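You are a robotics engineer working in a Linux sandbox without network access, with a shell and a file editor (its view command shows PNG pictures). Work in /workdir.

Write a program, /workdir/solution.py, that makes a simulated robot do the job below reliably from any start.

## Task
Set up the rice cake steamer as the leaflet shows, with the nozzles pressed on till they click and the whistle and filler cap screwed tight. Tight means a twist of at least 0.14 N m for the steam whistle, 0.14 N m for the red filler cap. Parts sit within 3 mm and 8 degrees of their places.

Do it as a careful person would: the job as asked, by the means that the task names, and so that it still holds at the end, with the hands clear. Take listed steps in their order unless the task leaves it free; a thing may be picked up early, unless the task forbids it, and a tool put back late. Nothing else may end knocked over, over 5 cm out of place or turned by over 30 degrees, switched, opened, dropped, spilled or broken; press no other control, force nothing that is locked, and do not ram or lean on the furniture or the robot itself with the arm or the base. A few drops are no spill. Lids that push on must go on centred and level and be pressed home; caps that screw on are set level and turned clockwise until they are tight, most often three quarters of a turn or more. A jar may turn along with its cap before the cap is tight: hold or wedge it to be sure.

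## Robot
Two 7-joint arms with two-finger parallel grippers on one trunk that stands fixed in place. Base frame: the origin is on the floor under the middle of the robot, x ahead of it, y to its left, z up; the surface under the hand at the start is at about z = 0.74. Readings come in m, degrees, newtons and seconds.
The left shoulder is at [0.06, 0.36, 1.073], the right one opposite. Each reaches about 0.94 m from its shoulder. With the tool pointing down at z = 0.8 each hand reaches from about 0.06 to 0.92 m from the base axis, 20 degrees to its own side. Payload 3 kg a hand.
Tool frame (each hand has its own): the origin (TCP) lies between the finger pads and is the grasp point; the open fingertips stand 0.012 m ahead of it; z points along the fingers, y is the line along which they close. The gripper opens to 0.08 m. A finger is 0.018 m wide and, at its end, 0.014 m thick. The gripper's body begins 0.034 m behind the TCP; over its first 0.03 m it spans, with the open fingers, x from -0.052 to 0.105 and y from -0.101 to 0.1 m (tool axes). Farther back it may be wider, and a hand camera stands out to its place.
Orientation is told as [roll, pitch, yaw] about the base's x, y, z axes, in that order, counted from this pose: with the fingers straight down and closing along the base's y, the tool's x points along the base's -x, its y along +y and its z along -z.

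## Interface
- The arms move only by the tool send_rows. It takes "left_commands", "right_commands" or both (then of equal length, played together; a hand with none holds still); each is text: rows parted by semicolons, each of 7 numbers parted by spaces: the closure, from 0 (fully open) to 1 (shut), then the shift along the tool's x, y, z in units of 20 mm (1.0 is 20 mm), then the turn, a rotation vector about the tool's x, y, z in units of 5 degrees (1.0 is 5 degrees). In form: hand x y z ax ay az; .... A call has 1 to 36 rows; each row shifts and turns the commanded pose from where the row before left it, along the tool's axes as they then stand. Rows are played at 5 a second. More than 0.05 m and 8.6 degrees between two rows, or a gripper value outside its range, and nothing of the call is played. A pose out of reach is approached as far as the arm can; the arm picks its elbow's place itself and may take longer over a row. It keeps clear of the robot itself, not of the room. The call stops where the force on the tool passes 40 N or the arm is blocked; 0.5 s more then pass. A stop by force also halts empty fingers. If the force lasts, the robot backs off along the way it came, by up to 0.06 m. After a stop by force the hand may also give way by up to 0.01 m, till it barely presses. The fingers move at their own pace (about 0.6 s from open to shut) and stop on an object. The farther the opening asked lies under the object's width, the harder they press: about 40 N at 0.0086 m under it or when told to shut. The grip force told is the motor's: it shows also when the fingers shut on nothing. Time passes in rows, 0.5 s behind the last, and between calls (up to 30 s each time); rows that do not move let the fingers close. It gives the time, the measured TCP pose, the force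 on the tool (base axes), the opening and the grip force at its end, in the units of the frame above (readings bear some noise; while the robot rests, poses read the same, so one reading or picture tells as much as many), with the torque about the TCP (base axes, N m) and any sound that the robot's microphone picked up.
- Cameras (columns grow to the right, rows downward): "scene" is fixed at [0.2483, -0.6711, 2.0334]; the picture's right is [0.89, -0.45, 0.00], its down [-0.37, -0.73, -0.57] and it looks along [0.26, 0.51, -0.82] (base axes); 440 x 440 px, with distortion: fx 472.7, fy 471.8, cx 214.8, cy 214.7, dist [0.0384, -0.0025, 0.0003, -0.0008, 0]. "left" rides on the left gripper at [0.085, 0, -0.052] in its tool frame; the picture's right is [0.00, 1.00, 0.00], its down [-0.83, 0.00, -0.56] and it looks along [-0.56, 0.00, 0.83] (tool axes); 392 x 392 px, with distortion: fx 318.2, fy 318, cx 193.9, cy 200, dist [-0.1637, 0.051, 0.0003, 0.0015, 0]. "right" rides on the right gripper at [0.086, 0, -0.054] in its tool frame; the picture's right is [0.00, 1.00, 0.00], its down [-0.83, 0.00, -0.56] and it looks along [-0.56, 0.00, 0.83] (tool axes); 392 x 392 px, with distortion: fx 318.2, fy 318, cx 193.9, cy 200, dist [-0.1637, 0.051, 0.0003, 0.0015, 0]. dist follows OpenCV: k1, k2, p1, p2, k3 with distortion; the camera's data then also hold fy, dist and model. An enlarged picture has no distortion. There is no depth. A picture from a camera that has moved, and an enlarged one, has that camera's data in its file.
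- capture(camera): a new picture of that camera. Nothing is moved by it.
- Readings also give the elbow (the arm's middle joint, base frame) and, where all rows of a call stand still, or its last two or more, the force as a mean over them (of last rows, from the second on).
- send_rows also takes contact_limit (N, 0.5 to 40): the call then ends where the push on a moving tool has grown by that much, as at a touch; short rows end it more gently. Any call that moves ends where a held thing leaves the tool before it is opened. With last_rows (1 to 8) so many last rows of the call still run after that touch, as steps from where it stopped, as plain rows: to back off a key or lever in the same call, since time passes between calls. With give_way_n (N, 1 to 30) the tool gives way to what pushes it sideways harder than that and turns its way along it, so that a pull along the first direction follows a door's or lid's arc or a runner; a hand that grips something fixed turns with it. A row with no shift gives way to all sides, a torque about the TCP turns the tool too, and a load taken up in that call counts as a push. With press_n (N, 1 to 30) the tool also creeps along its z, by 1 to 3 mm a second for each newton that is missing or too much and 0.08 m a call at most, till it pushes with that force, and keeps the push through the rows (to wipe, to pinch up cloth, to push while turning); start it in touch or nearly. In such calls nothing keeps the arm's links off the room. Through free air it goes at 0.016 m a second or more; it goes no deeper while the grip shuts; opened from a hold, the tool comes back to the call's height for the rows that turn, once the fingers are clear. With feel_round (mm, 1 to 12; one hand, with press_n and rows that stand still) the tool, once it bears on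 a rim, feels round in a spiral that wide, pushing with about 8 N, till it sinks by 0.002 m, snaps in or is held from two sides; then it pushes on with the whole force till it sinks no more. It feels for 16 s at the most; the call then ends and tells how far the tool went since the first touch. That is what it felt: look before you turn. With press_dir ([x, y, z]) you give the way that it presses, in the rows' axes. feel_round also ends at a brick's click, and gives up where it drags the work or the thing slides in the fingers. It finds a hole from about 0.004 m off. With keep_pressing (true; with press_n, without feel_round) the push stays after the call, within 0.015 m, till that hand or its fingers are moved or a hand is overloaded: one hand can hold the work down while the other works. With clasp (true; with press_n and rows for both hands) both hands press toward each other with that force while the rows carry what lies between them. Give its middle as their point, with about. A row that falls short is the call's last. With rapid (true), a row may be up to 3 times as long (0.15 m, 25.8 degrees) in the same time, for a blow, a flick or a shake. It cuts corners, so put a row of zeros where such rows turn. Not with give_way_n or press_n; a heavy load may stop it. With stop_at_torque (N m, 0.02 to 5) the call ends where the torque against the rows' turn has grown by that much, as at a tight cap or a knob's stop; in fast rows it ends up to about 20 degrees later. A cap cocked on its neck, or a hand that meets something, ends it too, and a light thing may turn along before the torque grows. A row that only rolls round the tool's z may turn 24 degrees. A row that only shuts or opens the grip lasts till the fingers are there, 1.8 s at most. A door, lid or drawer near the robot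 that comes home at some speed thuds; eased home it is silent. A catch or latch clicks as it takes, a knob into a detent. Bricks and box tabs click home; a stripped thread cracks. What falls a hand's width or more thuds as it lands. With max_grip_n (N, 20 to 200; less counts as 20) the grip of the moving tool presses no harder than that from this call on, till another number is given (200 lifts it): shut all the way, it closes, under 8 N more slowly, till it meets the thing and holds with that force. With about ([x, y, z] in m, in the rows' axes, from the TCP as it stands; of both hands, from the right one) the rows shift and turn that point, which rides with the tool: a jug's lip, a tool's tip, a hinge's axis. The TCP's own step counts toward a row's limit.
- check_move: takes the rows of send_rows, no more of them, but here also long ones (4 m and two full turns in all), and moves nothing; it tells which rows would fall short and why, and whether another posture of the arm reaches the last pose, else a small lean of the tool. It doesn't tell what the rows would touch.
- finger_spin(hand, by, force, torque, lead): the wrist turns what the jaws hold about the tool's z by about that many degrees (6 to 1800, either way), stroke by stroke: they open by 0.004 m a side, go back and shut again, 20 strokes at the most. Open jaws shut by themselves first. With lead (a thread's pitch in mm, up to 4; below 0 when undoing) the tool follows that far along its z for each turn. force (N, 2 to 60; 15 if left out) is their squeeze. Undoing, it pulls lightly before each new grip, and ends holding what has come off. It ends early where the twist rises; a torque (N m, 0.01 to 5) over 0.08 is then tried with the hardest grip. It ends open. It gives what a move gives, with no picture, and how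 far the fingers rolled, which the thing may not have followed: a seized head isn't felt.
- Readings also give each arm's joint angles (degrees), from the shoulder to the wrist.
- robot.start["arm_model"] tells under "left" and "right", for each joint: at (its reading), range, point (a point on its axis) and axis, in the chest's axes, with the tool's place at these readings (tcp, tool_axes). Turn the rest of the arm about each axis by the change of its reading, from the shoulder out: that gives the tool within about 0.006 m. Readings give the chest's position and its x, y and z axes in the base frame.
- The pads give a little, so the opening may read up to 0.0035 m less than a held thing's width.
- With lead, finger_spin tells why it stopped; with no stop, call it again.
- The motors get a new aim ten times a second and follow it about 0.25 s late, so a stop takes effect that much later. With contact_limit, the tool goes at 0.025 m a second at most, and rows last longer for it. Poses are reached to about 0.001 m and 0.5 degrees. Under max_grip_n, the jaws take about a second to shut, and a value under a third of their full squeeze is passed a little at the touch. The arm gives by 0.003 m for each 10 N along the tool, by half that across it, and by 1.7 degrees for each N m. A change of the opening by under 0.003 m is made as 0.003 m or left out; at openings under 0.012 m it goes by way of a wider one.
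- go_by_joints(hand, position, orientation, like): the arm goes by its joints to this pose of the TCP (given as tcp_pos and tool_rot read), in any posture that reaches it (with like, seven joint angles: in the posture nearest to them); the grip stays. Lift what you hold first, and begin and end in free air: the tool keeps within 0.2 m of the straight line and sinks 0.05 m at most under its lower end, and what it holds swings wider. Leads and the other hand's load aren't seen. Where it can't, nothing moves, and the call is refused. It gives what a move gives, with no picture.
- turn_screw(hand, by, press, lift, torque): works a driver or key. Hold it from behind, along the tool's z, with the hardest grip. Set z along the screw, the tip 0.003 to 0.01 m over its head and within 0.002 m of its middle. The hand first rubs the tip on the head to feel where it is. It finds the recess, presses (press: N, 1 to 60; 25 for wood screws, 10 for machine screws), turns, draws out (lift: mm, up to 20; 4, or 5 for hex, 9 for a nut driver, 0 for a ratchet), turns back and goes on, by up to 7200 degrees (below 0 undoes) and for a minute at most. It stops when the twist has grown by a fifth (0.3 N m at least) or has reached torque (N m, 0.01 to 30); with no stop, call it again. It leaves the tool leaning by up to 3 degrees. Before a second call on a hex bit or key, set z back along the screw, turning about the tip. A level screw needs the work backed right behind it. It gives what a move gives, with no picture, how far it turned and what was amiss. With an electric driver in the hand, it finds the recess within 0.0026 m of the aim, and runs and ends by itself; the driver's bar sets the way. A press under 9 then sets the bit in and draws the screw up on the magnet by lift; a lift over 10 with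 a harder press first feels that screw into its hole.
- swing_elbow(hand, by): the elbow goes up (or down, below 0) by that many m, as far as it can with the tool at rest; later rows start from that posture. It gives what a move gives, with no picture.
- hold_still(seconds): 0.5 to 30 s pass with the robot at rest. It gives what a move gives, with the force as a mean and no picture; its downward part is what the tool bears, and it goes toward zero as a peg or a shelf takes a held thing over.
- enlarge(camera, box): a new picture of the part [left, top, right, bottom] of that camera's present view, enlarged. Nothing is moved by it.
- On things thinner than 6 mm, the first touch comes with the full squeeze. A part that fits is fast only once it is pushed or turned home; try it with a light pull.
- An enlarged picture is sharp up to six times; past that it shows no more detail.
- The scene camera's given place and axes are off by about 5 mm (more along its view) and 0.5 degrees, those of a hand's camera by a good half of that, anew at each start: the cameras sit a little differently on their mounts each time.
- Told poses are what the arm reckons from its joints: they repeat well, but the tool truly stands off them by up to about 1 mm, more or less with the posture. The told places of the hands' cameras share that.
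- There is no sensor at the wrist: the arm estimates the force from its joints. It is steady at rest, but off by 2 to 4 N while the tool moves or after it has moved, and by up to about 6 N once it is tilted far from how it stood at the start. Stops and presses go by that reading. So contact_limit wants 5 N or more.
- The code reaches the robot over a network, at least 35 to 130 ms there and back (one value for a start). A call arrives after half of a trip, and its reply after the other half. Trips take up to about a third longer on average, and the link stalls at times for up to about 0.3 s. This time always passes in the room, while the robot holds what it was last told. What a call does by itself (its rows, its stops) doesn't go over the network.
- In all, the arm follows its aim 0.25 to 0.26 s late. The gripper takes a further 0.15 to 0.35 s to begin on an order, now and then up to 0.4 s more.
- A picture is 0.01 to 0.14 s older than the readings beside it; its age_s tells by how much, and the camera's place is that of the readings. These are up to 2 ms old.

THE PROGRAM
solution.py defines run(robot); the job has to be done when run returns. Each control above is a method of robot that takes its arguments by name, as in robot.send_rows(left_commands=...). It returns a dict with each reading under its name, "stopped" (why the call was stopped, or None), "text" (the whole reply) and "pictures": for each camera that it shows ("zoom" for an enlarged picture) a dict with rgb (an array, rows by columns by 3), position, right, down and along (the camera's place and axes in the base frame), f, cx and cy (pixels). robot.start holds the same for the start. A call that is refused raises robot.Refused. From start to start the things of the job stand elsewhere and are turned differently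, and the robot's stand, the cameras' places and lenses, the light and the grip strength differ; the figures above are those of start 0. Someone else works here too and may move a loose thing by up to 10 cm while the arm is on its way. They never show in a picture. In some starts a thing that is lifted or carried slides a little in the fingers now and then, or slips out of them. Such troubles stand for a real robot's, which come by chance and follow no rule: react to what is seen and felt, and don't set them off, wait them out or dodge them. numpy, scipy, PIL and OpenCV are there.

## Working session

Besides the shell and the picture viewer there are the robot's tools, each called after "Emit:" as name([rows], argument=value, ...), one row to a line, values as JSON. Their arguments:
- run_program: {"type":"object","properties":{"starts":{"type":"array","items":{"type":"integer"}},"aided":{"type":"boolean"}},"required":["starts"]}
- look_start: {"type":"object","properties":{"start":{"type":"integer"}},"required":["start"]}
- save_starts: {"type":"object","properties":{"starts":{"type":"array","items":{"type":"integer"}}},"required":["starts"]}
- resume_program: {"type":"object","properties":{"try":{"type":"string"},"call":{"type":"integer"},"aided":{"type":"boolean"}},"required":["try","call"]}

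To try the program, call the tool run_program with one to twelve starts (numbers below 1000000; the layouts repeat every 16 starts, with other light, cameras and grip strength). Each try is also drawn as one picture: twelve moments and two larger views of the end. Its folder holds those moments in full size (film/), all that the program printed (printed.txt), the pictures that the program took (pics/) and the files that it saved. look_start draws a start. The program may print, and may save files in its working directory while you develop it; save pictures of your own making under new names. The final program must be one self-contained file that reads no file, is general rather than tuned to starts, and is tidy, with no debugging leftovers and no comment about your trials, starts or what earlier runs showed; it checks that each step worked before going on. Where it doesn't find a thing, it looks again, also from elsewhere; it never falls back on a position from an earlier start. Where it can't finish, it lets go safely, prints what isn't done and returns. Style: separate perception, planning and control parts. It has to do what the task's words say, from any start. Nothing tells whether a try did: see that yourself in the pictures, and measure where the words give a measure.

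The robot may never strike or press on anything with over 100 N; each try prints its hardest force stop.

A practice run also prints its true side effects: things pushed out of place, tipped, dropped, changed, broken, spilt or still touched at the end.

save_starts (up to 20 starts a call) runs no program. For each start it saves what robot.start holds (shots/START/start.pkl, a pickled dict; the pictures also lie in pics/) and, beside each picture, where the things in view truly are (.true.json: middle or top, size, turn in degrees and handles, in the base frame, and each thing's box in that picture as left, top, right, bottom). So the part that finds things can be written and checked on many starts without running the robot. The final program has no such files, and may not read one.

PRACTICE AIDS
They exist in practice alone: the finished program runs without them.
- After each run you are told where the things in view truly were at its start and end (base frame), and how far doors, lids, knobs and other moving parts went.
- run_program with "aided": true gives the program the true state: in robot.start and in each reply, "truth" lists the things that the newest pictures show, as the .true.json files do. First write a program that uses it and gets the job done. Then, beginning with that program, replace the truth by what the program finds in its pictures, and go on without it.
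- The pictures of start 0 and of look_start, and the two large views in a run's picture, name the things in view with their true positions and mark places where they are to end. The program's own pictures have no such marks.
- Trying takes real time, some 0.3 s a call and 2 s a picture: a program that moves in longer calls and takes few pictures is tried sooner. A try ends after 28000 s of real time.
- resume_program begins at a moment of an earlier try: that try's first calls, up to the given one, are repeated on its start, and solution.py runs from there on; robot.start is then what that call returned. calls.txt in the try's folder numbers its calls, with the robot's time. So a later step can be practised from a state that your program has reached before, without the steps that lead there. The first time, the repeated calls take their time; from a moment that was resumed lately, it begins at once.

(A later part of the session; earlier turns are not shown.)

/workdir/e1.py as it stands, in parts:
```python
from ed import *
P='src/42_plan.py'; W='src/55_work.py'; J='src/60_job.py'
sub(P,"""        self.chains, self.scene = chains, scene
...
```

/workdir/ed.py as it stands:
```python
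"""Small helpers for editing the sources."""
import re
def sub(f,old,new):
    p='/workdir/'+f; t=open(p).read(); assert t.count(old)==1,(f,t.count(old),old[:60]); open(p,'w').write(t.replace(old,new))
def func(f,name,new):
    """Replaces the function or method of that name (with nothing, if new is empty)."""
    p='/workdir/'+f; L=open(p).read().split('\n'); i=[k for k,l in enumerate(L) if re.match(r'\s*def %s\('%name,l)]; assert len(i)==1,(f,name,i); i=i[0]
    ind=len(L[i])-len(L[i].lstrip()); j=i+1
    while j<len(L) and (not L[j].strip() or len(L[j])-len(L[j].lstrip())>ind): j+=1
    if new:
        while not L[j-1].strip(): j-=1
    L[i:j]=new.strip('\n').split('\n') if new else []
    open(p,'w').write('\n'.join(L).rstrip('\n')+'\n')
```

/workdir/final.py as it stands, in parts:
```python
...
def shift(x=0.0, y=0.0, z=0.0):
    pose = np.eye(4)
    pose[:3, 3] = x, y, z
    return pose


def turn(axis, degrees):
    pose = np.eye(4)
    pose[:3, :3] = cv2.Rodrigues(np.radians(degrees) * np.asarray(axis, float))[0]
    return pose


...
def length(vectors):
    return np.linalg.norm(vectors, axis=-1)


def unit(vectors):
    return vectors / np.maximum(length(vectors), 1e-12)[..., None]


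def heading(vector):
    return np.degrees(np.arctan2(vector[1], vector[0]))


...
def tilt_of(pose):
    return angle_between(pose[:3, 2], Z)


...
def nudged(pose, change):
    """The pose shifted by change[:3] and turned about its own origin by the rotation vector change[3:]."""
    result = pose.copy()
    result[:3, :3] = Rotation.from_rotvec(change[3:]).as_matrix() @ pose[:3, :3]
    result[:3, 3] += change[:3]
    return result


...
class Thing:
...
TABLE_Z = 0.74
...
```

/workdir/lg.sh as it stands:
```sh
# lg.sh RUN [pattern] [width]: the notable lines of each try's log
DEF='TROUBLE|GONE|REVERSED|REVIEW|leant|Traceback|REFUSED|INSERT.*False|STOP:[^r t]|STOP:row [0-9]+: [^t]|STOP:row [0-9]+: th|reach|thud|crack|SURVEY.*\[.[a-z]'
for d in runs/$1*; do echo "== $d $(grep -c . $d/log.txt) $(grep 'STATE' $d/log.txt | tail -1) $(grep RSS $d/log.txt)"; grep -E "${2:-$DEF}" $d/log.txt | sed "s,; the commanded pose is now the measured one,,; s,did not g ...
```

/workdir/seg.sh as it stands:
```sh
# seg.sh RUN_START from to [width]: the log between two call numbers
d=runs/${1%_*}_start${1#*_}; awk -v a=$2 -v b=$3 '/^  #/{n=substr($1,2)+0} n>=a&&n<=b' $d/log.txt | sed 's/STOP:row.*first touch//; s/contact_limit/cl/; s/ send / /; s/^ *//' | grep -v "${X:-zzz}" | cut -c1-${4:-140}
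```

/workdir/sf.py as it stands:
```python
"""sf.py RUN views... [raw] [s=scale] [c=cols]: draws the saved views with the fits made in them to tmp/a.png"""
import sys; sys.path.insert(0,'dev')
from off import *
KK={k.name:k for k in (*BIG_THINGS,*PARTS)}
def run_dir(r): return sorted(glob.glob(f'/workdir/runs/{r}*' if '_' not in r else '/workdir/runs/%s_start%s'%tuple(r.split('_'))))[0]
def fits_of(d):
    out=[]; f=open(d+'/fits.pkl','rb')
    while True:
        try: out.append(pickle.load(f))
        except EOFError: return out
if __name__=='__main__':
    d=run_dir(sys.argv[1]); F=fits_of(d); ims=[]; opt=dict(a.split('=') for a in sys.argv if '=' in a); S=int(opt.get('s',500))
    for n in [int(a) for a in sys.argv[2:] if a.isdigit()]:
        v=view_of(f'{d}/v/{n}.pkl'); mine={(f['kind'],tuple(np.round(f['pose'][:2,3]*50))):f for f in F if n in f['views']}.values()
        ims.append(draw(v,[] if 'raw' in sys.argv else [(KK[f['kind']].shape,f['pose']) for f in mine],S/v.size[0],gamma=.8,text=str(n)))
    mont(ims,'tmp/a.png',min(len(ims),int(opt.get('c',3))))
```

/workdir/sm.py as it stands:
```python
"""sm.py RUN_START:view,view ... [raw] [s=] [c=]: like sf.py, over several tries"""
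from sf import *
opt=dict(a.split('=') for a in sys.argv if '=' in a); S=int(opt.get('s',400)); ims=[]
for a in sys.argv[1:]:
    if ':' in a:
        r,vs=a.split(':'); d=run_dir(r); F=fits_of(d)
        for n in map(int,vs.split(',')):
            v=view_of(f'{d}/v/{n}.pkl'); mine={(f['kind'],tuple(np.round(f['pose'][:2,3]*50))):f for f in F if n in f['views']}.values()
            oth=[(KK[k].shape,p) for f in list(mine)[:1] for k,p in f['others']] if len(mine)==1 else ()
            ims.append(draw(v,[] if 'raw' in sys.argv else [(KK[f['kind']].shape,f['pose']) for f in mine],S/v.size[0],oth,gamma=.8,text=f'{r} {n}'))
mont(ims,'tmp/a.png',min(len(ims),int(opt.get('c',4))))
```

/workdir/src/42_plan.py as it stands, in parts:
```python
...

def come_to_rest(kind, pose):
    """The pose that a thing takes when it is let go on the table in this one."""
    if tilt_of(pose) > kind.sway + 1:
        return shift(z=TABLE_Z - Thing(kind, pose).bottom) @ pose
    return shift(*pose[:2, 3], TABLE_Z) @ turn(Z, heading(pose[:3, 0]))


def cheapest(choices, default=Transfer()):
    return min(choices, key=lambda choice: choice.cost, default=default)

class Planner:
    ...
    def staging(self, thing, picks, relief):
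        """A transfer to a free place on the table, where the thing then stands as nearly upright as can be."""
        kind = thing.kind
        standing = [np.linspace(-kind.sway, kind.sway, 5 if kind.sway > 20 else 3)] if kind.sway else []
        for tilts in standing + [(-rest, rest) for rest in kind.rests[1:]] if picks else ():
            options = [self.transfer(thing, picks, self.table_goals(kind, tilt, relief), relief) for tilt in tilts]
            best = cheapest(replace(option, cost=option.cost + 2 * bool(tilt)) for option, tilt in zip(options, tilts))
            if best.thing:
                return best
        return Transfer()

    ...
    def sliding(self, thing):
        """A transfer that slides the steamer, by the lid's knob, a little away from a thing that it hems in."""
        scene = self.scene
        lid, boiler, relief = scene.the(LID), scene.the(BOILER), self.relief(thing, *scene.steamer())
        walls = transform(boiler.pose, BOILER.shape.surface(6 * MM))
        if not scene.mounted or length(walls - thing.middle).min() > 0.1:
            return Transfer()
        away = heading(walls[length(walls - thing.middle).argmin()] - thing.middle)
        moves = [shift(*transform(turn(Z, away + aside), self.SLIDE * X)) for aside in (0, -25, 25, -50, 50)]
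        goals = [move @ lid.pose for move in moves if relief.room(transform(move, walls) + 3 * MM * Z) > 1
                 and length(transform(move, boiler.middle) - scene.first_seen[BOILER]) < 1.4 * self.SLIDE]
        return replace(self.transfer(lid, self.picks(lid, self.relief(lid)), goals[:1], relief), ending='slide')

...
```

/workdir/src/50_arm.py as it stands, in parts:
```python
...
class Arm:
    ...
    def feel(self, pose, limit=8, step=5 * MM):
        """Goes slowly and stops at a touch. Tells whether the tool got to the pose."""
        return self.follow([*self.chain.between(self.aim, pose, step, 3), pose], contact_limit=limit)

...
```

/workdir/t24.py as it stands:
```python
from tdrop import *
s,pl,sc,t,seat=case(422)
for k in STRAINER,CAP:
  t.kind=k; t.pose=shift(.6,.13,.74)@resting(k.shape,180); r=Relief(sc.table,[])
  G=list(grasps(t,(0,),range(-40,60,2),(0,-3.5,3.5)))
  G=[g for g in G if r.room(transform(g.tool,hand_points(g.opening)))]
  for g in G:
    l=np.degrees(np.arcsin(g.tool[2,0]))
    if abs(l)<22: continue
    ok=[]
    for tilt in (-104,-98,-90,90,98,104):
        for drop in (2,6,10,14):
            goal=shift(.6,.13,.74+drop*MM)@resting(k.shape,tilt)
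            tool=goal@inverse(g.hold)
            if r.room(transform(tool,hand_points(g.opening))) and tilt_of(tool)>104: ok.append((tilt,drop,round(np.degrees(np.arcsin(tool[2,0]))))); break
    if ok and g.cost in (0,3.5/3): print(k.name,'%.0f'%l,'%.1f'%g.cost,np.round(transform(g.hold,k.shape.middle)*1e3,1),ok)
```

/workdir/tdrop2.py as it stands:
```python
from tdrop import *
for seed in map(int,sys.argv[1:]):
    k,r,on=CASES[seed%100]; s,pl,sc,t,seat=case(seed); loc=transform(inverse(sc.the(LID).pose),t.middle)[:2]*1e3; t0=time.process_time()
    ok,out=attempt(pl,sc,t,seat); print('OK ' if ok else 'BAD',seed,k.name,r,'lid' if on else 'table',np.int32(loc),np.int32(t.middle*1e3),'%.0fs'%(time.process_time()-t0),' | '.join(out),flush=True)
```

```bash
cd /workdir && sed -i 's/if ok and g.cost in (0,3.5\/3): print/if (ok or abs(abs(l)-26)<1): print/' t24.py && python3 t24.py
```

```text
strainer -32 1.0 [3.3 0.  8.8] [(-104, 2, 44), (-98, 2, 50), (-90, 10, 58)]
strainer -32 2.2 [6.3 0.  6.9] [(-104, 2, 44), (-98, 2, 50), (-90, 14, 58)]
strainer -32 2.2 [ 0.3  0.  10.6] [(-104, 2, 44), (-98, 2, 50), (-90, 6, 58)]
strainer -30 1.0 [3.1 0.  8.8] [(-104, 2, 46), (-98, 2, 52), (-90, 10, 60)]
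strainer -30 2.2 [6.1 0.  7.1] [(-104, 2, 46), (-98, 2, 52), (-90, 14, 60)]
strainer -30 2.2 [ 0.   0.  10.6] [(-104, 2, 46), (-98, 2, 52), (-90, 6, 60)]
strainer -28 1.0 [2.8 0.  8.8] [(-104, 2, 48), (-98, 2, 54), (-90, 14, 62)]
strainer -28 2.2 [5.9 0.  7.2] [(-104, 2, 48), (-98, 6, 54)]
strainer -28 2.2 [-0.3  0.  10.4] [(-104, 2, 48), (-98, 2, 54), (-90, 10, 62)]
strainer -26 1.0 [2.6 0.  8.8] [(-104, 2, 50), (-98, 6, 56)]
strainer -26 2.2 [5.7 0.  7.2] [(-104, 2, 50), (-98, 10, 56)]
strainer -26 2.2 [-0.6  0.  10.3] [(-104, 2, 50), (-98, 2, 56), (-90, 14, 64)]
strainer -24 1.0 [2.3 0.  8.7] [(-104, 2, 52), (-98, 6, 58)]
strainer -24 2.2 [5.5 0.  7.3] [(-104, 2, 52), (-98, 10, 58)]
strainer -24 2.2 [-0.9  0.  10.1] [(-104, 2, 52), (-98, 6, 58), (-90, 14, 66)]
strainer -22 1.0 [2.1 0.  8.6] [(-104, 2, 54), (-98, 10, 60)]
strainer -22 2.2 [5.3 0.  7.3] [(-104, 6, 54), (-98, 14, 60)]
strainer -22 2.2 [-1.2  0.   9.9] [(-104, 2, 54), (-98, 6, 60)]
strainer 26 1.0 [-2.6  0.   8.8] []
strainer 26 2.2 [ 0.6  0.  10.3] []
strainer 26 2.2 [-5.7  0.   7.2] []
strainer 34 2.2 [-0.6  0.  10.7] [(104, 14, -42)]
strainer 36 1.0 [-3.8  0.   8.7] [(104, 14, -40)]
strainer 36 2.2 [-0.9  0.  10.7] [(104, 10, -40)]
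strainer 38 1.0 [-4.   0.   8.6] [(104, 10, -38)]
strainer 38 2.2 [-1.2  0.  10.8] [(104, 6, -38)]
strainer 38 2.2 [-6.7  0.   6.4] [(104, 14, -38)]
strainer 40 1.0 [-4.2  0.   8.5] [(104, 6, -36)]
strainer 40 2.2 [-1.5  0.  10.7] [(98, 14, -42), (104, 2, -36)]
strainer 40 2.2 [-6.9  0.   6.2] [(104, 10, -36)]
strainer 42 1.0 [-4.4  0.   8.4] [(98, 14, -40), (104, 2, -34)]
strainer 42 2.2 [-1.8  0.  10.7] [(98, 10, -40), (104, 2, -34)]
strainer 42 2.2 [-7.  0.  6.] [(104, 6, -34)]
strainer 44 1.0 [-4.6  0.   8.2] [(98, 10, -38), (104, 2, -32)]
strainer 44 2.2 [-2.1  0.  10.7] [(98, 6, -38), (104, 2, -32)]
strainer 44 2.2 [-7.1  0.   5.8] [(98, 14, -38), (104, 2, -32)]
strainer 46 1.0 [-4.7  0.   8.1] [(98, 6, -36), (104, 2, -30)]
strainer 46 2.2 [-2.3  0.  10.6] [(98, 2, -36), (104, 2, -30)]
strainer 46 2.2 [-7.2  0.   5.6] [(98, 10, -36), (104, 2, -30)]
strainer 48 1.0 [-4.9  0.   7.9] [(98, 2, -34), (104, 2, -28)]
strainer 48 2.2 [-2.5  0.  10.5] [(98, 2, -34), (104, 2, -28)]
strainer 48 2.2 [-7.2  0.   5.3] [(98, 6, -34), (104, 2, -28)]
strainer 50 1.0 [-5.   0.   7.7] [(98, 2, -32), (104, 2, -26)]
strainer 50 2.2 [-2.8  0.  10.4] [(90, 14, -40), (98, 2, -32), (104, 2, -26)]
strainer 50 2.2 [-7.3  0.   5. ] [(98, 2, -32), (104, 2, -26)]
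strainer 52 1.0 [-5.1  0.   7.5] [(90, 14, -38), (98, 2, -30), (104, 2, -24)]
strainer 52 2.2 [-3.   0.  10.3] [(90, 10, -38), (98, 2, -30), (104, 2, -24)]
strainer 52 2.2 [-7.3  0.   4.7] [(90, 14, -38), (98, 2, -30), (104, 2, -24)]
filler cap -32 1.0 [ 4.  0. 10.] [(-104, 2, 44), (-98, 2, 50), (-90, 6, 58)]
filler cap -32 2.2 [7.  0.  8.1] [(-104, 2, 44), (-98, 2, 50), (-90, 10, 58)]
filler cap -32 2.2 [ 1.1  0.  11.8] [(-104, 2, 44), (-98, 2, 50), (-90, 2, 58)]
filler cap -30 1.0 [ 3.8  0.  10. ] [(-104, 2, 46), (-98, 2, 52), (-90, 6, 60)]
filler cap -30 2.2 [6.8 0.  8.3] [(-104, 2, 46), (-98, 2, 52), (-90, 10, 60)]
filler cap -30 2.2 [ 0.7  0.  11.8] [(-104, 2, 46), (-98, 2, 52), (-90, 2, 60)]
filler cap -28 1.0 [ 3.5  0.  10. ] [(-104, 2, 48), (-98, 2, 54), (-90, 10, 62)]
filler cap -28 2.2 [6.6 0.  8.4] [(-104, 2, 48), (-98, 2, 54), (-90, 14, 62)]
filler cap -28 2.2 [ 0.4  0.  11.7] [(-104, 2, 48), (-98, 2, 54), (-90, 6, 62)]
filler cap -26 1.0 [ 3.2  0.  10. ] [(-104, 2, 50), (-98, 2, 56), (-90, 10, 64)]
filler cap -26 2.2 [6.3 0.  8.5] [(-104, 2, 50), (-98, 6, 56), (-90, 14, 64)]
filler cap -26 2.2 [ 0.   0.  11.6] [(-104, 2, 50), (-98, 2, 56), (-90, 10, 64)]
filler cap -24 1.0 [ 2.9  0.  10. ] [(-104, 2, 52), (-98, 2, 58), (-90, 14, 66)]
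filler cap -24 2.2 [6.1 0.  8.6] [(-104, 2, 52), (-98, 6, 58)]
filler cap -24 2.2 [-0.3  0.  11.4] [(-104, 2, 52), (-98, 2, 58), (-90, 10, 66)]
filler cap -22 1.0 [2.6 0.  9.9] [(-104, 2, 54), (-98, 6, 60)]
filler cap -22 2.2 [5.8 0.  8.6] [(-104, 2, 54), (-98, 10, 60)]
filler cap -22 2.2 [-0.6  0.  11.2] [(-104, 2, 54), (-98, 2, 60), (-90, 14, 68)]
filler cap 26 1.0 [-3.2  0.  10. ] []
filler cap 26 2.2 [-0.   0.  11.6] []
filler cap 26 2.2 [-6.3  0.   8.5] []
filler cap 32 2.2 [-1.1  0.  11.8] [(104, 14, -44)]
filler cap 34 1.0 [-4.3  0.   9.9] [(104, 14, -42)]
filler cap 34 2.2 [-1.4  0.  11.9] [(104, 10, -42)]
filler cap 36 1.0 [-4.6  0.   9.8] [(104, 10, -40)]
filler cap 36 2.2 [-1.8  0.  11.9] [(104, 6, -40)]
filler cap 36 2.2 [-7.4  0.   7.8] [(104, 14, -40)]
filler cap 38 1.0 [-4.8  0.   9.7] [(104, 6, -38)]
filler cap 38 2.2 [-2.1  0.  11.9] [(98, 14, -44), (104, 2, -38)]
filler cap 38 2.2 [-7.6  0.   7.6] [(104, 10, -38)]
filler cap 40 1.0 [-5.1  0.   9.6] [(98, 14, -42), (104, 2, -36)]
filler cap 40 2.2 [-2.4  0.  11.8] [(98, 10, -42), (104, 2, -36)]
filler cap 40 2.2 [-7.8  0.   7.3] [(104, 6, -36)]
filler cap 42 1.0 [-5.3  0.   9.4] [(98, 10, -40), (104, 2, -34)]
filler cap 42 2.2 [-2.7  0.  11.8] [(98, 6, -40), (104, 2, -34)]
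filler cap 42 2.2 [-7.9  0.   7.1] [(98, 14, -40), (104, 2, -34)]
filler cap 44 1.0 [-5.5  0.   9.2] [(98, 6, -38), (104, 2, -32)]
filler cap 44 2.2 [-3.   0.  11.7] [(98, 2, -38), (104, 2, -32)]
filler cap 44 2.2 [-8.1  0.   6.8] [(98, 10, -38), (104, 2, -32)]
filler cap 46 1.0 [-5.7  0.   9. ] [(98, 2, -36), (104, 2, -30)]
filler cap 46 2.2 [-3.3  0.  11.6] [(98, 2, -36), (104, 2, -30)]
filler cap 46 2.2 [-8.2  0.   6.5] [(98, 6, -36), (104, 2, -30)]
filler cap 48 1.0 [-5.9  0.   8.8] [(98, 2, -34), (104, 2, -28)]
filler cap 48 2.2 [-3.6  0.  11.4] [(90, 14, -42), (98, 2, -34), (104, 2, -28)]
filler cap 48 2.2 [-8.3  0.   6.2] [(98, 2, -34), (104, 2, -28)]
filler cap 50 1.0 [-6.1  0.   8.6] [(90, 14, -40), (98, 2, -32), (104, 2, -26)]
filler cap 50 2.2 [-3.8  0.  11.3] [(90, 10, -40), (98, 2, -32), (104, 2, -26)]
filler cap 50 2.2 [-8.3  0.   5.9] [(90, 14, -40), (98, 2, -32), (104, 2, -26)]
filler cap 52 1.0 [-6.2  0.   8.4] [(90, 10, -38), (98, 2, -30), (104, 2, -24)]
filler cap 52 2.2 [-4.1  0.  11.1] [(90, 6, -38), (98, 2, -30), (104, 2, -24)]
filler cap 52 2.2 [-8.4  0.   5.6] [(90, 10, -38), (98, 2, -30), (104, 2, -24)]
```

```bash
cd /workdir && python3 - <<'E'
from ed import *
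func('src/42_plan.py','come_to_rest','''
def come_to_rest(kind, pose):
    """The pose that a thing takes when it is let go on the table in this one."""
    if tilt_of(pose) <= kind.sway + 1:
        return shift(*pose[:2, 3], TABLE_Z) @ turn(Z, heading(pose[:3, 0]))
    settling = min((rest - tilt_of(pose) for rest in kind.rests), key=abs)
    pose = nudged(pose, np.r_[0, 0, 0, np.radians(settling) * unit(np.cross(Z, pose[:3, 2]))])
    return shift(z=TABLE_Z - Thing(kind, pose).bottom) @ pose
''')
sub('src/42_plan.py',"""        for tilts in standing + [(-rest, rest) for rest in kind.rests[1:]] if picks else ():
""","""        lying = [(-tilt, tilt) for rest in kind.rests[1:] for tilt in (rest, rest + 8)]
        for tilts in standing + lying if picks else ():
""")
sub('src/42_plan.py',"""        if not scene.mounted or length(walls - thing.middle).min() > 0.1:
""","""        if not scene.mounted or thing.bottom > lid.bottom or length(walls - thing.middle).min() > 0.1:
""")
E
export OMP_NUM_THREADS=1 OPENBLAS_NUM_THREADS=1
(timeout 550 python3 tdrop2.py 122 222 223 404 > tmp/d1 2>&1 &) ; timeout 550 python3 tdrop2.py  422 504 426 > tmp/d2 2>&1; sleep 5; cat tmp/d1 tmp/d2
N=30 bash lg.sh 018_start41 'TROUBLE|seated.*False|INSERT pusher|locate lid|seated.*pusher|SURVEY'
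```

```text
OK  122 strainer 180 table [ 130 -135] [479 219 752] 5s stra>t98 l l46 w26 6.3 | stra r l26 w26 3.8
OK  222 strainer 180 table [ -63 -129] [439 250 752] 5s stra>t98 l l26 w26 4.6 | stra r l16 w26 2.9
OK  223 strainer 180 lid [-66  56] [ 530 -190  752] 6s stra>t98 l l46 w26 8.5 | stra r l46 w26 5.4
OK  404 filler cap 180 table [-146  127] [400 -13 747] 9s fill>t98 l l26 w34 5.1 | fill>t30 l l26 w34 3.6 | fill r l0 w34 1.7
OK  422 strainer 180 table [202  96] [529 169 752] 5s stra>t98 l l46 w26 6.3 | stra r l26 w26 3.9
OK  504 filler cap 180 table [-228   30] [403  -8 747] 9s fill>t98 r l26 w34 4.9 | fill>t30 r l26 w34 4.2 | fill r l0 w34 1.7
BAD 426 mould 90 table [ 78 107] [857 147 759] 29s SLIDE | NONE
== runs/018_start41 733 STATE 828 end cpu 104 real 1618 RSS 260
SURVEY 1 8 missing [] changed []
    locate lid [13] s0.90 n241 [-1.3 -0.0 -1.6](0.1 0.4 -0.2)
    locate lid [14] s0.81 n109 [-0.0 0.1 0.0](-0.1 0.0 -0.1)
    locate lid [13, 14] s0.85 n354 [0.0 0.1 0.0](-0.1 0.1 -0.0)
    locate lid [17] s0.89 n244 [0.5 0.3 0.1](-0.2 -0.3 0.2)
    locate lid [22] s0.98 n81 [-0.6 0.0 1.1](0.0 0.2 0.3)
    locate lid [26] s0.90 n287 [-2.5 1.1 0.5](-0.3 0.1 -0.2)
    locate lid [37] s0.57 n243 [0.8 0.3 1.2](1.1 0.1 -0.0)
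TROUBLE do the lid is not where it was
    locate lid [39, 40, 41, 42, 43, 44, 45, 46] s0.73 n1175 [1.6 0.3 2.7](0.2 0.3 0.2)
SURVEY 39 46 missing [] changed []
    locate lid [47] s0.88 n422 [0.7 -0.4 0.0](0.0 0.0 0.0)
    seated review False whistle [48] s0.07 n181 [-1.0 3.0 -0.1](11.4 1.7 179.6)
    seated review False nozzle [49] s0.04 n325 [0.5 0.2 -0.0](-0.1 0.2 0.0)
    seated review False nozzle [50] s0.04 n316 [-0.5 0.5 -0.1](-0.0 -0.0 0.0)
    seated review False nozzle [51] s0.04 n315 [-1.0 0.8 -0.0](-0.1 -0.1 -0.0)
    seated review False nozzle [52] s0.05 n324 [-0.6 0.1 -0.0](-0.0 -0.4 0.0)
    seated review False pusher [53] s0.14 n119 [-0.6 2.5 -0.2](-0.6 0.4 0.0)
    locate lid [58] s0.85 n230 [0.8 -0.2 1.9](0.2 0.1 -0.0)
    locate lid [62] s0.80 n338 [0.6 0.6 1.0](0.0 -0.3 0.3)
    locate lid [68] s1.00 n48 [0.0 0.3 0.3](0.0 -0.0 -0.2)
    locate lid [73] s1.00 n47 [0.4 0.2 0.3](-0.2 -0.1 0.0)
    locate lid [78] s0.84 n69 [-0.2 -0.8 1.1](0.0 -0.0 -0.2)
    locate lid [83] s1.00 n47 [-0.8 -1.1 0.3](-0.0 0.1 -0.3)
    locate lid [136] s0.91 n245 [-1.1 0.4 1.6](-0.0 -0.1 -0.0)
INSERT pusher True [0.4 0.3 -1.0](-0.1 -0.0 -0.1) lean1
    seated check_seat False pusher [137] s0.91 n138 [1.0 1.6 -0.3](-1.8 0.9 0.0)
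TROUBLE do the pusher does not sit where it should
    locate lid [138, 139, 140, 141, 142, 143, 144, 145] s0.67 n865 [-1.0 0.2 2.4](0.1 0.4 -0.1)
SURVEY 138 145 missing [] changed []
```

```bash
cd /workdir && grep -n -B22 -A3 "TROUBLE do the lid" runs/018_start41/log.txt | cut -c1-150 | sed 's/contact_limit/cl/'; grep -A200 "check_seat False pusher" runs/018_start41/log.txt | grep -vE "^  #|^STATE" | cut -c1-150; python3 sm.py 018_41:36,37,137 s=500 c=3
```

```text
138-    locate_held whistle [32] s0.84 n189 [-0.2 0.0 0.2](0.0 -0.0 0.1)
139-  #192 t255 send r n4 cl=8 [372.6 288.4 776.0] [-6.9, 0.0, -179.4] F [-1.0, 0.1, 0.1] w14.0/34 
140-  #193 t257 send r n7 cl=6 [372.0 289.7 754.8] [-6.9, 0.0, -179.4] F [-1.6, 1.0, -0.9] w14.0/34 STOP:row 7: touch
141-  #194 t258 send r n2 [372.1 289.9 755.3] [-6.9, 0.0, -179.4] F [-1.3, 1.9, 0.5] w24.0/0 
142-  #195 t259 send r n4 [372.2 289.5 814.9] [-6.9, 0.0, -179.4] F [-0.5, 1.4, -0.1] w24.0/0 
143-  #196 t262 send r n4 [373.9 289.8 916.9] [-0.1, 0.2, -179.9] F [0.4, -0.1, -1.2] w24.0/0 
144-  #197 t263 go_b r n1 [374.8 289.9 917.4] [-0.1, 0.0, 180.0] F [-1.4, 0.2, -1.8] w24.0/0  from [  45   42   24   82  -19   58 -105] to [  62   39 
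145-PLAN whistle [388.3 295.6 750.4] t96 mount right lean26 op24 c3.7/11.0
146-  #202 t267 send r n6 [372.9 294.8 817.4] [0.2, 25.7, -174.3] F [-1.2, 0.9, -1.3] w24.0/0 
147-  #203 t268 send r n2 [373.1 294.8 817.6] [0.1, 25.7, -174.4] F [-1.1, 0.9, -1.3] w24.0/0 
148-    locate whistle [34] s0.90 n281 [0.0 0.6 -0.9](-0.0 0.1 -0.8)
149-  #205 t269 send r n2 [373.8 294.5 798.0] [0.1, 26.2, -174.4] F [-2.6, 1.4, -0.8] w24.0/0 
150-  #206 t272 send r n10 cl=8 [372.8 295.3 757.3] [0.1, 26.2, -174.4] F [-0.7, 1.0, 0.0] w24.0/0 
151-    locate whistle [35] s0.86 n272 [-0.2 0.0 0.1](0.0 -0.0 -0.1)
152-    locate whistle [34, 35] s0.87 n553 [-0.1 0.0 0.0](0.0 -0.0 -0.0)
153-  #208 t273 send r n2 cl=8 [372.8 295.3 757.4] [0.1, 26.2, -174.4] F [-0.7, 0.9, 0.1] w24.0/0 
154-  #209 t274 send r n2 [372.8 295.3 757.4] [0.1, 26.2, -174.4] F [-0.8, 1.2, 0.2] w14.0/34 
155-  #210 t276 send r n5 [372.9 294.4 787.1] [0.1, 26.2, -174.4] F [-1.4, 1.4, -1.3] w14.0/34 
156-    locate_held whistle [36] s0.86 n218 [0.0 0.1 0.5](-0.2 -0.2 0.6)
157-  #212 t282 send r n23 [522.3 20.0 914.9] [-1.6, -70.3, 111.9] F [1.1, 0.5, 0.8] w14.0/34 
158-    locate_held whistle [37] s0.85 n219 [-0.3 0.0 0.2](-0.0 -0.4 0.1)
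159-    locate lid [37] s0.57 n243 [0.8 0.3 1.2](1.1 0.1 -0.0)
160:TROUBLE do the lid is not where it was
161-  #214 t288 send r n24 [495.7 -89.0 788.4] [0.2, 26.7, 0.7] F [-0.9, -0.5, -2.4] w14.0/34 
162-    locate_held whistle [38] s0.85 n217 [0.1 -0.1 0.0](0.0 0.2 -0.0)
163-  #216 t290 send r n3 cl=8 [495.2 -89.6 778.7] [0.3, 26.7, 0.7] F [-0.5, -1.2, -0.7] w14.0/34 
    seated check_seat False pusher [137] s0.91 n138 [1.0 1.6 -0.3](-1.8 0.9 0.0)
TROUBLE do the pusher does not sit where it should
    locate lid [138, 139, 140, 141, 142, 143, 144, 145] s0.67 n865 [-1.0 0.2 2.4](0.1 0.4 -0.1)
SURVEY 138 145 missing [] changed []
    locate lid [146] s0.92 n293 [-1.5 -0.7 -0.3](0.2 -0.0 -0.2)
    seated review True mould [147] s1.00 n252 [0.6 0.3 0.5](0.1 -0.1 0.0)
    seated review True mould [148] s1.00 n226 [0.0 0.1 0.7](-0.0 -0.1 0.0)
    seated review True mould [149] s1.00 n226 [1.2 1.1 0.8](0.2 -0.6 -0.0)
    seated review True mould [150] s0.99 n252 [1.0 1.4 0.6](-0.2 0.0 0.0)
    seated review False pusher [151] s0.94 n119 [2.0 2.5 0.4](-2.6 1.8 0.0)
    locate pusher [152] s0.55 n69 [-0.7 -0.1 -0.4](0.7 -0.4 0.7)
PLAN pusher [451.1 67.8 885.7] t4 mount right lean4 op27 c1.8/3.3
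    locate pusher [153] s0.87 n134 [-0.1 0.4 -0.5](0.9 -0.3 -0.6)
    locate pusher [154] s0.80 n148 [0.2 0.2 0.2](0.0 0.1 -3.2)
    locate pusher [153, 154] s0.81 n282 [-0.1 0.2 0.0](0.2 0.1 -1.6)
    locate_held pusher [155] s0.51 n156 [0.4 -1.2 0.1](0.7 -0.4 -0.0)
    locate_held pusher [156] s0.53 n144 [0.2 -0.1 0.0](0.6 0.2 0.0)
    locate lid [156] s0.77 n147 [-0.1 0.7 1.0](-0.1 -0.0 0.2)
INSERT pusher False [-0.5 -0.1 14.5](0.0 -0.1 -0.4) lean1
    locate_held pusher [157] s0.52 n145 [-0.2 -0.1 -0.0](0.7 0.1 0.0)
    locate lid [157] s0.77 n119 [-0.7 1.0 0.4](0.1 0.1 0.1)
INSERT pusher False [0.8 -0.6 14.9](0.2 -0.2 -0.0) lean2
    locate_held pusher [158] s0.68 n138 [-2.3 0.1 10.7](-0.9 -8.3 -1.5)
    locate_held pusher [159] s0.85 n152 [3.2 -0.3 2.7](0.4 6.9 0.3)
    locate_held pusher [160] s0.84 n153 [0.0 0.1 0.1](-0.0 -0.0 -0.0)
    locate lid [160] s0.86 n179 [-0.1 0.8 1.4](0.1 -0.2 0.1)
INSERT pusher True [0.8 0.2 1.2](-0.2 -0.1 0.1) lean2
    seated check_seat True pusher [161] s0.89 n128 [-0.1 -1.3 0.2](0.9 -0.2 -0.0)
    locate lid [162] s0.91 n294 [-0.1 -0.6 -0.2](0.1 0.1 -0.1)
    seated review True mould [163] s0.99 n252 [0.5 0.4 0.4](0.0 -0.2 0.0)
    seated review True mould [164] s1.00 n226 [-0.2 0.2 0.8](-0.1 -0.0 0.0)
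    seated review True mould [165] s1.00 n226 [1.0 1.1 0.8](0.1 -0.6 0.0)
    seated review True mould [166] s0.99 n252 [0.8 1.4 0.6](-0.2 0.0 0.0)
    seated review True pusher [167] s0.93 n121 [0.6 -0.4 0.6](-0.1 0.2 -0.0)
RSS 260
```

View /workdir/tmp/a.png

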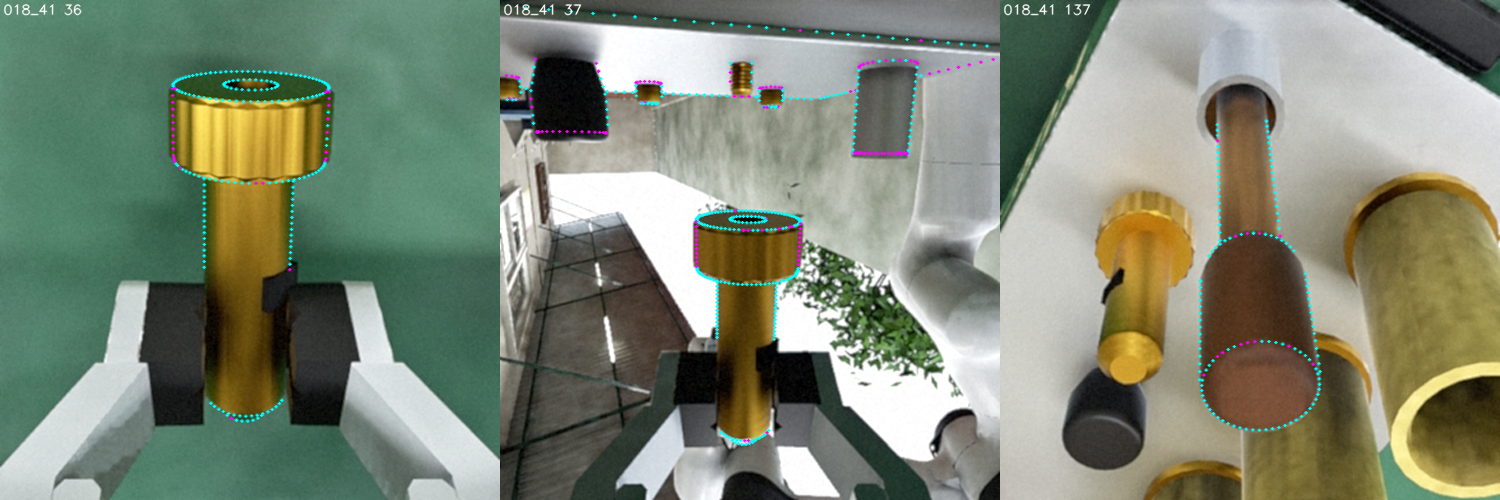

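```bash
cd /workdir && for r in 42 36 62 40; do grep -B4 -E "^TROUBLE do the (filler cap|strainer|lid)" runs/018_start$r/log.txt | grep -v "^  #" | cut -c1-130 | sed "s/^/$r /"; done; bash seg.sh 018_62 709 719; python3 sm.py 018_41:154,155,156 018_62:35,52 s=450 c=3
```

```text
42     locate filler cap [19] s0.96 n145 [-0.2 0.7 1.0](-0.2 -0.2 -0.2)
42     locate filler cap [20] s0.10 n156 [3.6 2.6 0.0](-0.0 -0.0 -0.0)
42 TROUBLE do the filler cap is not where it was
36     locate strainer [182] s0.98 n120 [1.1 -0.3 -0.8](-0.1 -0.0 0.0)
36     locate strainer [183] s0.18 n127 [-5.9 3.0 0.1](-0.1 -0.0 0.8)
36 TROUBLE do the strainer is not where it was
62 INSERT lid False [-1.4 0.4 8.2](0.0 0.1 0.0) lean1
62 TROUBLE do the lid does not go into its place
62 --
62     locate filler cap [35] s0.40 n72 [-0.7 -0.0 1.7](-0.0 0.0 0.1)
62 GONE 35 ['filler cap [935.5 -293.5 747.1] t0']
62 TROUBLE do the filler cap is not where it was
62 --
62     locate_held filler cap [55] s0.98 n81 [-1.1 0.7 1.4](-7.3 -2.1 -3.6)
62 TROUBLE do the filler cap cannot be set in as it is held
40 INSERT lid False [-3.8 6.5 6.0](-0.1 0.0 -0.4) lean1
40 TROUBLE do the lid does not go into its place
#709 t1040 r n5 [588.7 0.7 788.6] [-0.2, 0.0, 105.1] F [0.1, 2.9, -1.8] w24.3/35 
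locate_held strainer [133] s0.98 n92 [1.0 -0.0 0.3](-0.1 0.0 -0.0)
#711 t1044 r n16 [518.3 158.8 899.3] [-0.2, -0.2, -175.4] F [-1.5, 1.2, -0.4] w24.3/35 
locate_held strainer [134] s0.99 n92 [-0.1 0.0 0.0](-0.0 -0.1 0.0)
locate nozzle [134] s1.00 n243 [-2.4 0.1 0.2](0.1 -0.1 -0.1)
#713 t1045 r n2 [515.8 158.8 890.5] [-0.4, 0.3, -175.4] F [-1.3, 1.5, -0.8] w24.3/35 
#714 t1046 r n4 cl=8 [516.2 159.0 876.8] [-0.4, 0.3, -175.4] F [-1.8, 1.2, -0.5] w24.3/35 
#715 t1048 r n3 cl=8 [516.2 158.8 868.7] [-0.4, 0.3, -175.4] F [-0.6, 0.9, 0.0] w24.3/35 
#716 t1049 r n5 cl=6 [516.3 158.8 859.3] [-0.4, 0.3, -175.4] F [-1.2, 1.7, 0.7] w24.3/34 STOP:row 4: the force on the tool passed its limit 
INSERT strainer True [0.4 -0.3 1.3](0.2 -0.1 -0.1) lean0
#717 t1050 r n2 [516.3 158.8 859.3] [-0.4, 0.3, -175.4] F [-1.1, 1.7, 0.3] w34.2/0  stops so far: 1, the hardest at 40 N
#718 t1052 r n5 [516.3 159.0 919.5] [-0.5, 0.3, -175.4] F [-1.3, 1.8, -0.5] w34.2/0  stops so far: 1, the hardest at 40 N
seated check_seat True strainer [135] s1.00 n80 [-0.5 0.1 0.5](-0.1 0.1 0.0)
STATE 719 strainer 3 cpu 158 real 1314
```

View /workdir/tmp/a.png

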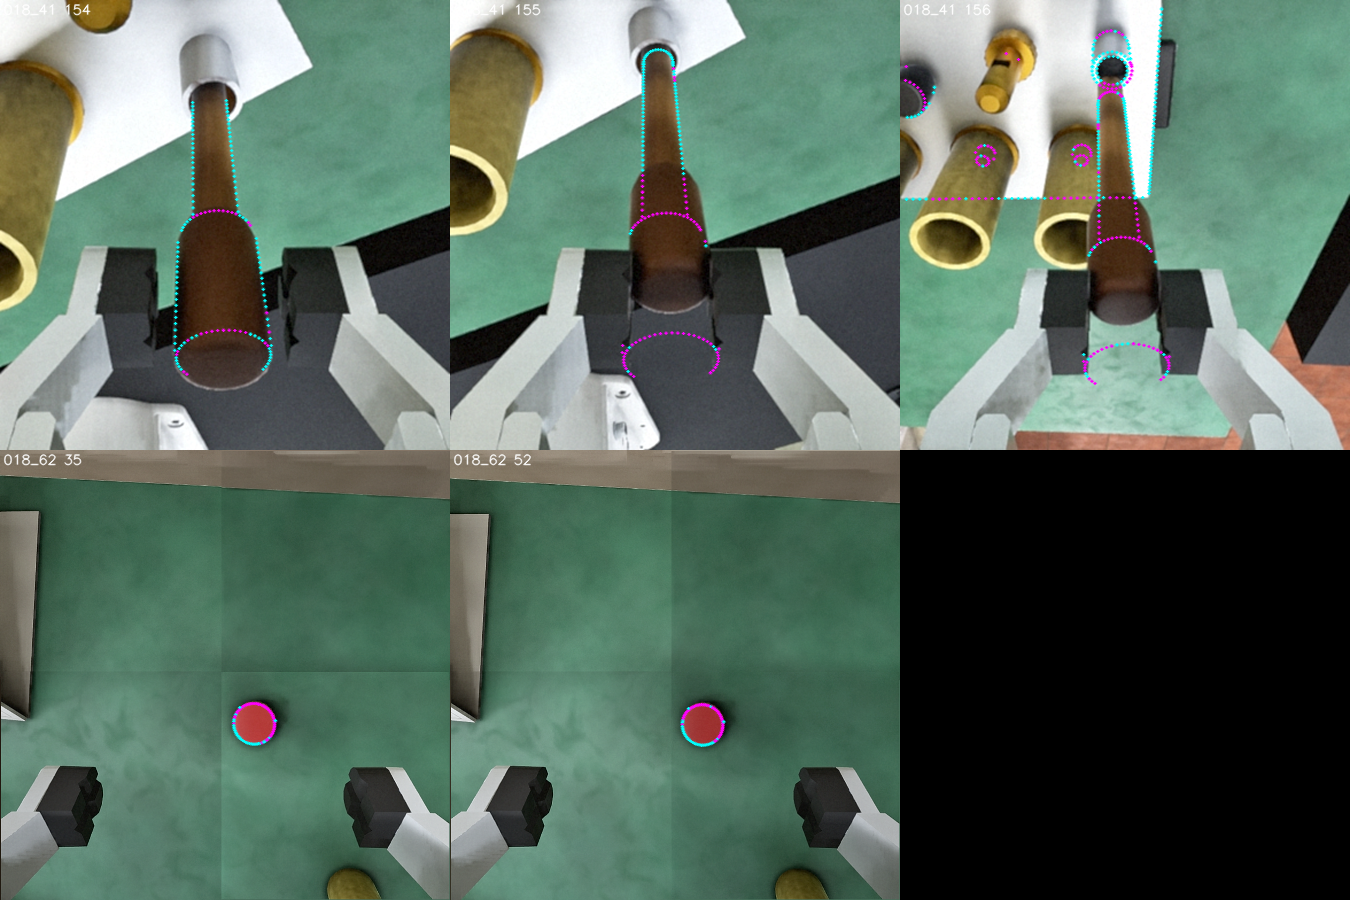

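```bash
cd /workdir && cat src/20_view.py | sed -n 60,196p; cat > t25.py <<'E'
from sf import *
for who in ('refresh','sight'):
  out=[]
  for d in sorted(glob.glob('runs/01[678]*')):
    for f in fits_of(d):
        if f['caller']==who and f['support']<.68: out.append((round(f['support'],2),f['kind'][:4],d[6:8]+'_'+d[-2:],f['views'][-1]))
  print(who,' '.join('%.2f:%s:%s:%d'%o for o in sorted(out)))
out=[]
for d in sorted(glob.glob('runs/01[678]*')):
    for f in fits_of(d):
        if f['fn']=='locate_held' and f['support']<.75: out.append((round(f['support'],2),f['kind'][:4],d[6:8]+'_'+d[-2:],f['views'][-1]))
print('held',' '.join('%.2f:%s:%s:%d'%o for o in sorted(out)))
E
python3 t25.py
```

```text
            cv2.fillConvexPoly(mask, cv2.convexHull(np.int32(pixels * 8)), 1, shift=3)
        return mask


def sample(image, pixels):
    """The image's values at an array (rows, columns, 2) of pixel places."""
    return cv2.remap(image, pixels.astype(np.float32), None, cv2.INTER_LINEAR, borderMode=cv2.BORDER_REPLICATE)


def dottedness(shape, pose, view, shifts=np.zeros((1, 3))):
    """How clearly the body's ring of holes shows after each of the shifts, from 0 to 1; a half if it faces away."""
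    if unit(view.eye - pose[:3, 3]) @ pose[:3, 2] < 0.35:
        return np.full(len(shifts), 0.5)
    z, radius, count = shape.dots
    rings = transform(pose, circle(0, 0, z * MM, radius * MM, 4 * count)) + shifts[:, None]
    power = np.abs(np.fft.rfft(sample(view.lab, view.project(rings))[..., 0])) ** 2
    return np.minimum(1.2 * power[:, count - 1:count + 2].sum(1) / (power[:, 2:].sum(1) + 1000), 1)


class Trace:
    """The edges of a body that one view should show, and the search for them in that view."""
    LEAST_CONTRAST = 1.2

    def __init__(self, shape, pose, view, others):
        self.shape, self.view = shape, view
        self.pixel = float(view.pixel_size(transform(pose, shape.middle)))
        spacing = max(3 * self.pixel, MM, shape.radius / 70)
        points, directions = shape.edges(transform(inverse(pose), view.eye), spacing)
        shown = view.shows(transform(pose, points), others)
        self.points, self.directions = points[shown], directions[shown]
        self.share = shown.sum() / (len(shown) + 1)     # of the edges that nothing hides or cuts off

    def pixels(self, pose):
        return self.view.project(transform(pose, self.points))

    def normals(self, pose):
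        ahead = self.view.project(transform(pose, self.points + 0.1 * MM * self.directions))
        return unit(ahead - self.pixels(pose))[:, ::-1] * (-1, 1)

    def contrast(self, pose, width):
        """The colour's rate of change across each edge point, at offsets of up to width pixels."""
        normals = self.normals(pose)
        offsets = np.arange(-np.ceil(width) - 1, np.ceil(width) + 1.1, 0.5)
        places = self.pixels(pose)[:, None] + offsets[:, None] * normals[:, None]
        along = (normals[:, ::-1] * (-1, 1))[:, None]
        colours = sum(sample(self.view.lab, places + k * along) for k in (-1.2, 0, 1.2)) / 3
        return offsets[1:-1], length(colours[:, 2:] - colours[:, :-2])

    def shift_scores(self, pose, shifts, blur):
        """How well the edges match the picture after each of the shifts."""
        normals, pixels = self.normals(pose), self.pixels(pose)
        moved = self.view.project(transform(pose, self.points) + shifts[:, None])
        across = np.einsum('sij,ij->si', moved - pixels, normals)
        offsets, contrast = self.contrast(pose, np.abs(across).max() + 1)
        spread = max(2 * blur / self.pixel, 1.0)
        peaks = np.where(local_peaks(contrast), np.tanh((contrast / 4) ** 2) + contrast / 20, 0).astype(np.float32)
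        score = cv2.dilate(peaks, np.ones((1, 2 * int(spread / 2) + 1), np.uint8))
        score = cv2.GaussianBlur(score, (2 * int(2 * spread) + 1, 1), spread / 2)
        index = np.clip(np.rint((across - offsets[0]) * 2).astype(int), 0, len(offsets) - 1)
        scores = score[np.arange(len(pixels)), index].sum(1)
        return scores * (1 + dottedness(self.shape, pose, self.view, shifts)) if self.shape.dots else scores

    def matches(self, pose, slack):
        """For each edge point the offset (pixels) of the likeliest edge near it, and that edge's contrast."""
        width = max(slack / self.pixel, 1.5)
        offsets, contrast = self.contrast(pose, width + 0.5)
        liking = np.where(local_peaks(contrast) & (contrast > self.LEAST_CONTRAST), contrast, 0)
        best = (liking * np.exp(-(offsets / width) ** 2)).argmax(1).clip(1, len(offsets) - 2)
        rows = np.arange(len(best))
        before, peak, after = (contrast[rows, best + k] for k in (-1, 0, 1))
        fine = np.clip(0.25 * (after - before) / np.maximum(2 * peak - before - after, 1e-6), -0.25, 0.25)
        return offsets[best] + fine, liking[rows, best]


def local_peaks(values):
    peaks = np.zeros(values.shape, bool)
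    peaks[:, 1:-1] = (values[:, 1:-1] >= values[:, :-2]) & (values[:, 1:-1] > values[:, 2:])
    return peaks


@dataclass
class Fit:
    pose: np.ndarray
    support: float = 0.0    # the share of the expected edge points that the pictures show
    count: int = 0          # the number of expected edge points


def likeliest(fits):
    return max(fits, key=lambda fit: fit.support)


def freedom(shifts=(0, 0, 0), turns=(0, 0, 0), axes=np.eye(3)):
    """How far a pose may be off along (mm) and about (degrees) the axes: one column for each way."""
    both = np.kron(np.eye(2), axes) * np.r_[np.multiply(shifts, MM), np.radians(turns)]
    return both[:, length(both.T) > 0]


def fit_edges(shape, guess, views, ways, search=0.0, others=(), slack=1.5 * MM):
    """Moves the body from the guess, within the ways that it is free in, until its edges lie on the pictures'.

    With search, it first tries all shifts up to that size along the first two ways.
    """
    def traced(pose):
        return [t for t in (Trace(shape, pose, view, others) for view in views) if len(t.points) > 3]

    def posed(amounts):
        return nudged(guess @ shift(*shape.middle), ways @ amounts) @ shift(*-shape.middle)

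    amounts = np.zeros(ways.shape[1])
    traces = traced(guess)
    if search and traces:
        steps = np.linspace(-search, search, 2 * int(np.clip(search / (0.5 * MM), 3, 15)) + 1)
        grid = np.array(list(itertools.product(steps, steps))) / length(ways.T[:2])
        scores = sum(t.shift_scores(guess, grid @ ways[:3, :2].T, steps[1] - steps[0]) for t in traces)
        amounts[:2] = grid[scores.argmax()]
        traces = traced(posed(amounts))
    if not traces:
        return Fit(guess)
    for width in slack * np.array([1, 1, 0.7, 0.5, 0.35, 0.3]):
        pose = posed(amounts)
        tried = [posed(amounts + 1e-3 * step) for step in np.eye(len(amounts))]
        normal, pull = np.eye(len(amounts)), -amounts
        for trace in traces:
            offsets, contrast = trace.matches(pose, width)
            pixels, normals = trace.pixels(pose), trace.normals(pose)
            slopes = np.array([np.einsum('ij,ij->i', trace.pixels(p) - pixels, normals) for p in tried]).T * 1e3
            tolerance = max(0.5 * width / trace.pixel, 0.7)
            noise = max(0.3 * MM / trace.pixel, 1.0)
            weights = np.tanh((contrast / 4) ** 2) / (1 + (offsets / tolerance) ** 2) / noise ** 2
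            normal = normal + slopes.T @ (weights[:, None] * slopes)
            pull = pull + slopes.T @ (weights * offsets)
        amounts = amounts + np.linalg.solve(normal, pull)
    pose, hits = posed(amounts), []
    for trace in traces:
        offsets, contrast = trace.matches(pose, 0.5 * MM)
        hits.extend((contrast > 0) & (np.abs(offsets) < max(0.45 * MM / trace.pixel, 1.0)))
    return Fit(pose, float(np.mean(hits)), len(hits))
refresh 0.40:fill:18_62:35 0.41:fill:18_62:52 0.41:push:17_47:192 0.42:push:17_47:176 0.47:moul:16_16:121 0.52:whis:16_18:27 0.53:fill:17_44:18 0.55:push:18_41:152 0.56:fill:18_35:18 0.59:whis:17_33:46 0.59:whis:17_33:51 0.60:fill:18_41:18 0.62:boil:16_16:9 0.62:lid:16_16:62 0.62:moul:16_18:108 0.64:whis:16_16:27 0.66:whis:18_41:33 0.67:fill:17_33:37 0.67:nozz:17_47:17 0.67:rack:16_16:27 0.67:whis:16_18:36 0.67:whis:18_35:28 0.67:whis:18_42:57 0.68:fill:16_18:18
sight 0.00:nozz:16_18:145 0.00:stra:17_37:81 0.10:fill:18_42:20 0.12:moul:17_39:137 0.18:stra:18_36:183 0.22:lid:17_46:78 0.50:push:17_47:193 0.54:push:17_47:177 0.57:lid:18_41:37 0.57:moul:16_16:141 0.59:lid:16_16:66 0.59:lid:17_46:20 0.62:lid:18_40:124 0.63:boil:18_62:12 0.65:lid:17_39:14 0.65:lid:17_46:77 0.65:lid:18_42:86 0.65:whis:17_33:57 0.67:boil:18_45:12 0.67:lid:17_46:58 0.67:lid:18_62:31 0.68:lid:18_45:14
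held 0.49:lid:17_33:19 0.51:push:18_41:155 0.52:lid:18_62:17 0.52:push:18_41:157 0.53:push:18_41:156 0.64:push:16_16:165 0.68:push:18_41:158 0.69:lid:18_40:17 0.70:lid:17_37:15 0.71:lid:17_44:15 0.72:lid:16_18:15 0.72:lid:17_47:24 0.72:lid:18_62:15 0.73:lid:17_38:15 0.73:lid:17_38:16 0.73:lid:18_62:33 0.73:push:17_33:180 0.73:push:17_46:220 0.74:lid:18_45:15 0.74:lid:18_62:16 0.74:push:16_16:166 0.74:push:17_33:181 0.74:push:18_36:235 0.75:lid:17_39:15 0.75:lid:17_39:16 0.75:push:18_41:135 0.75:push:18_62:191
```

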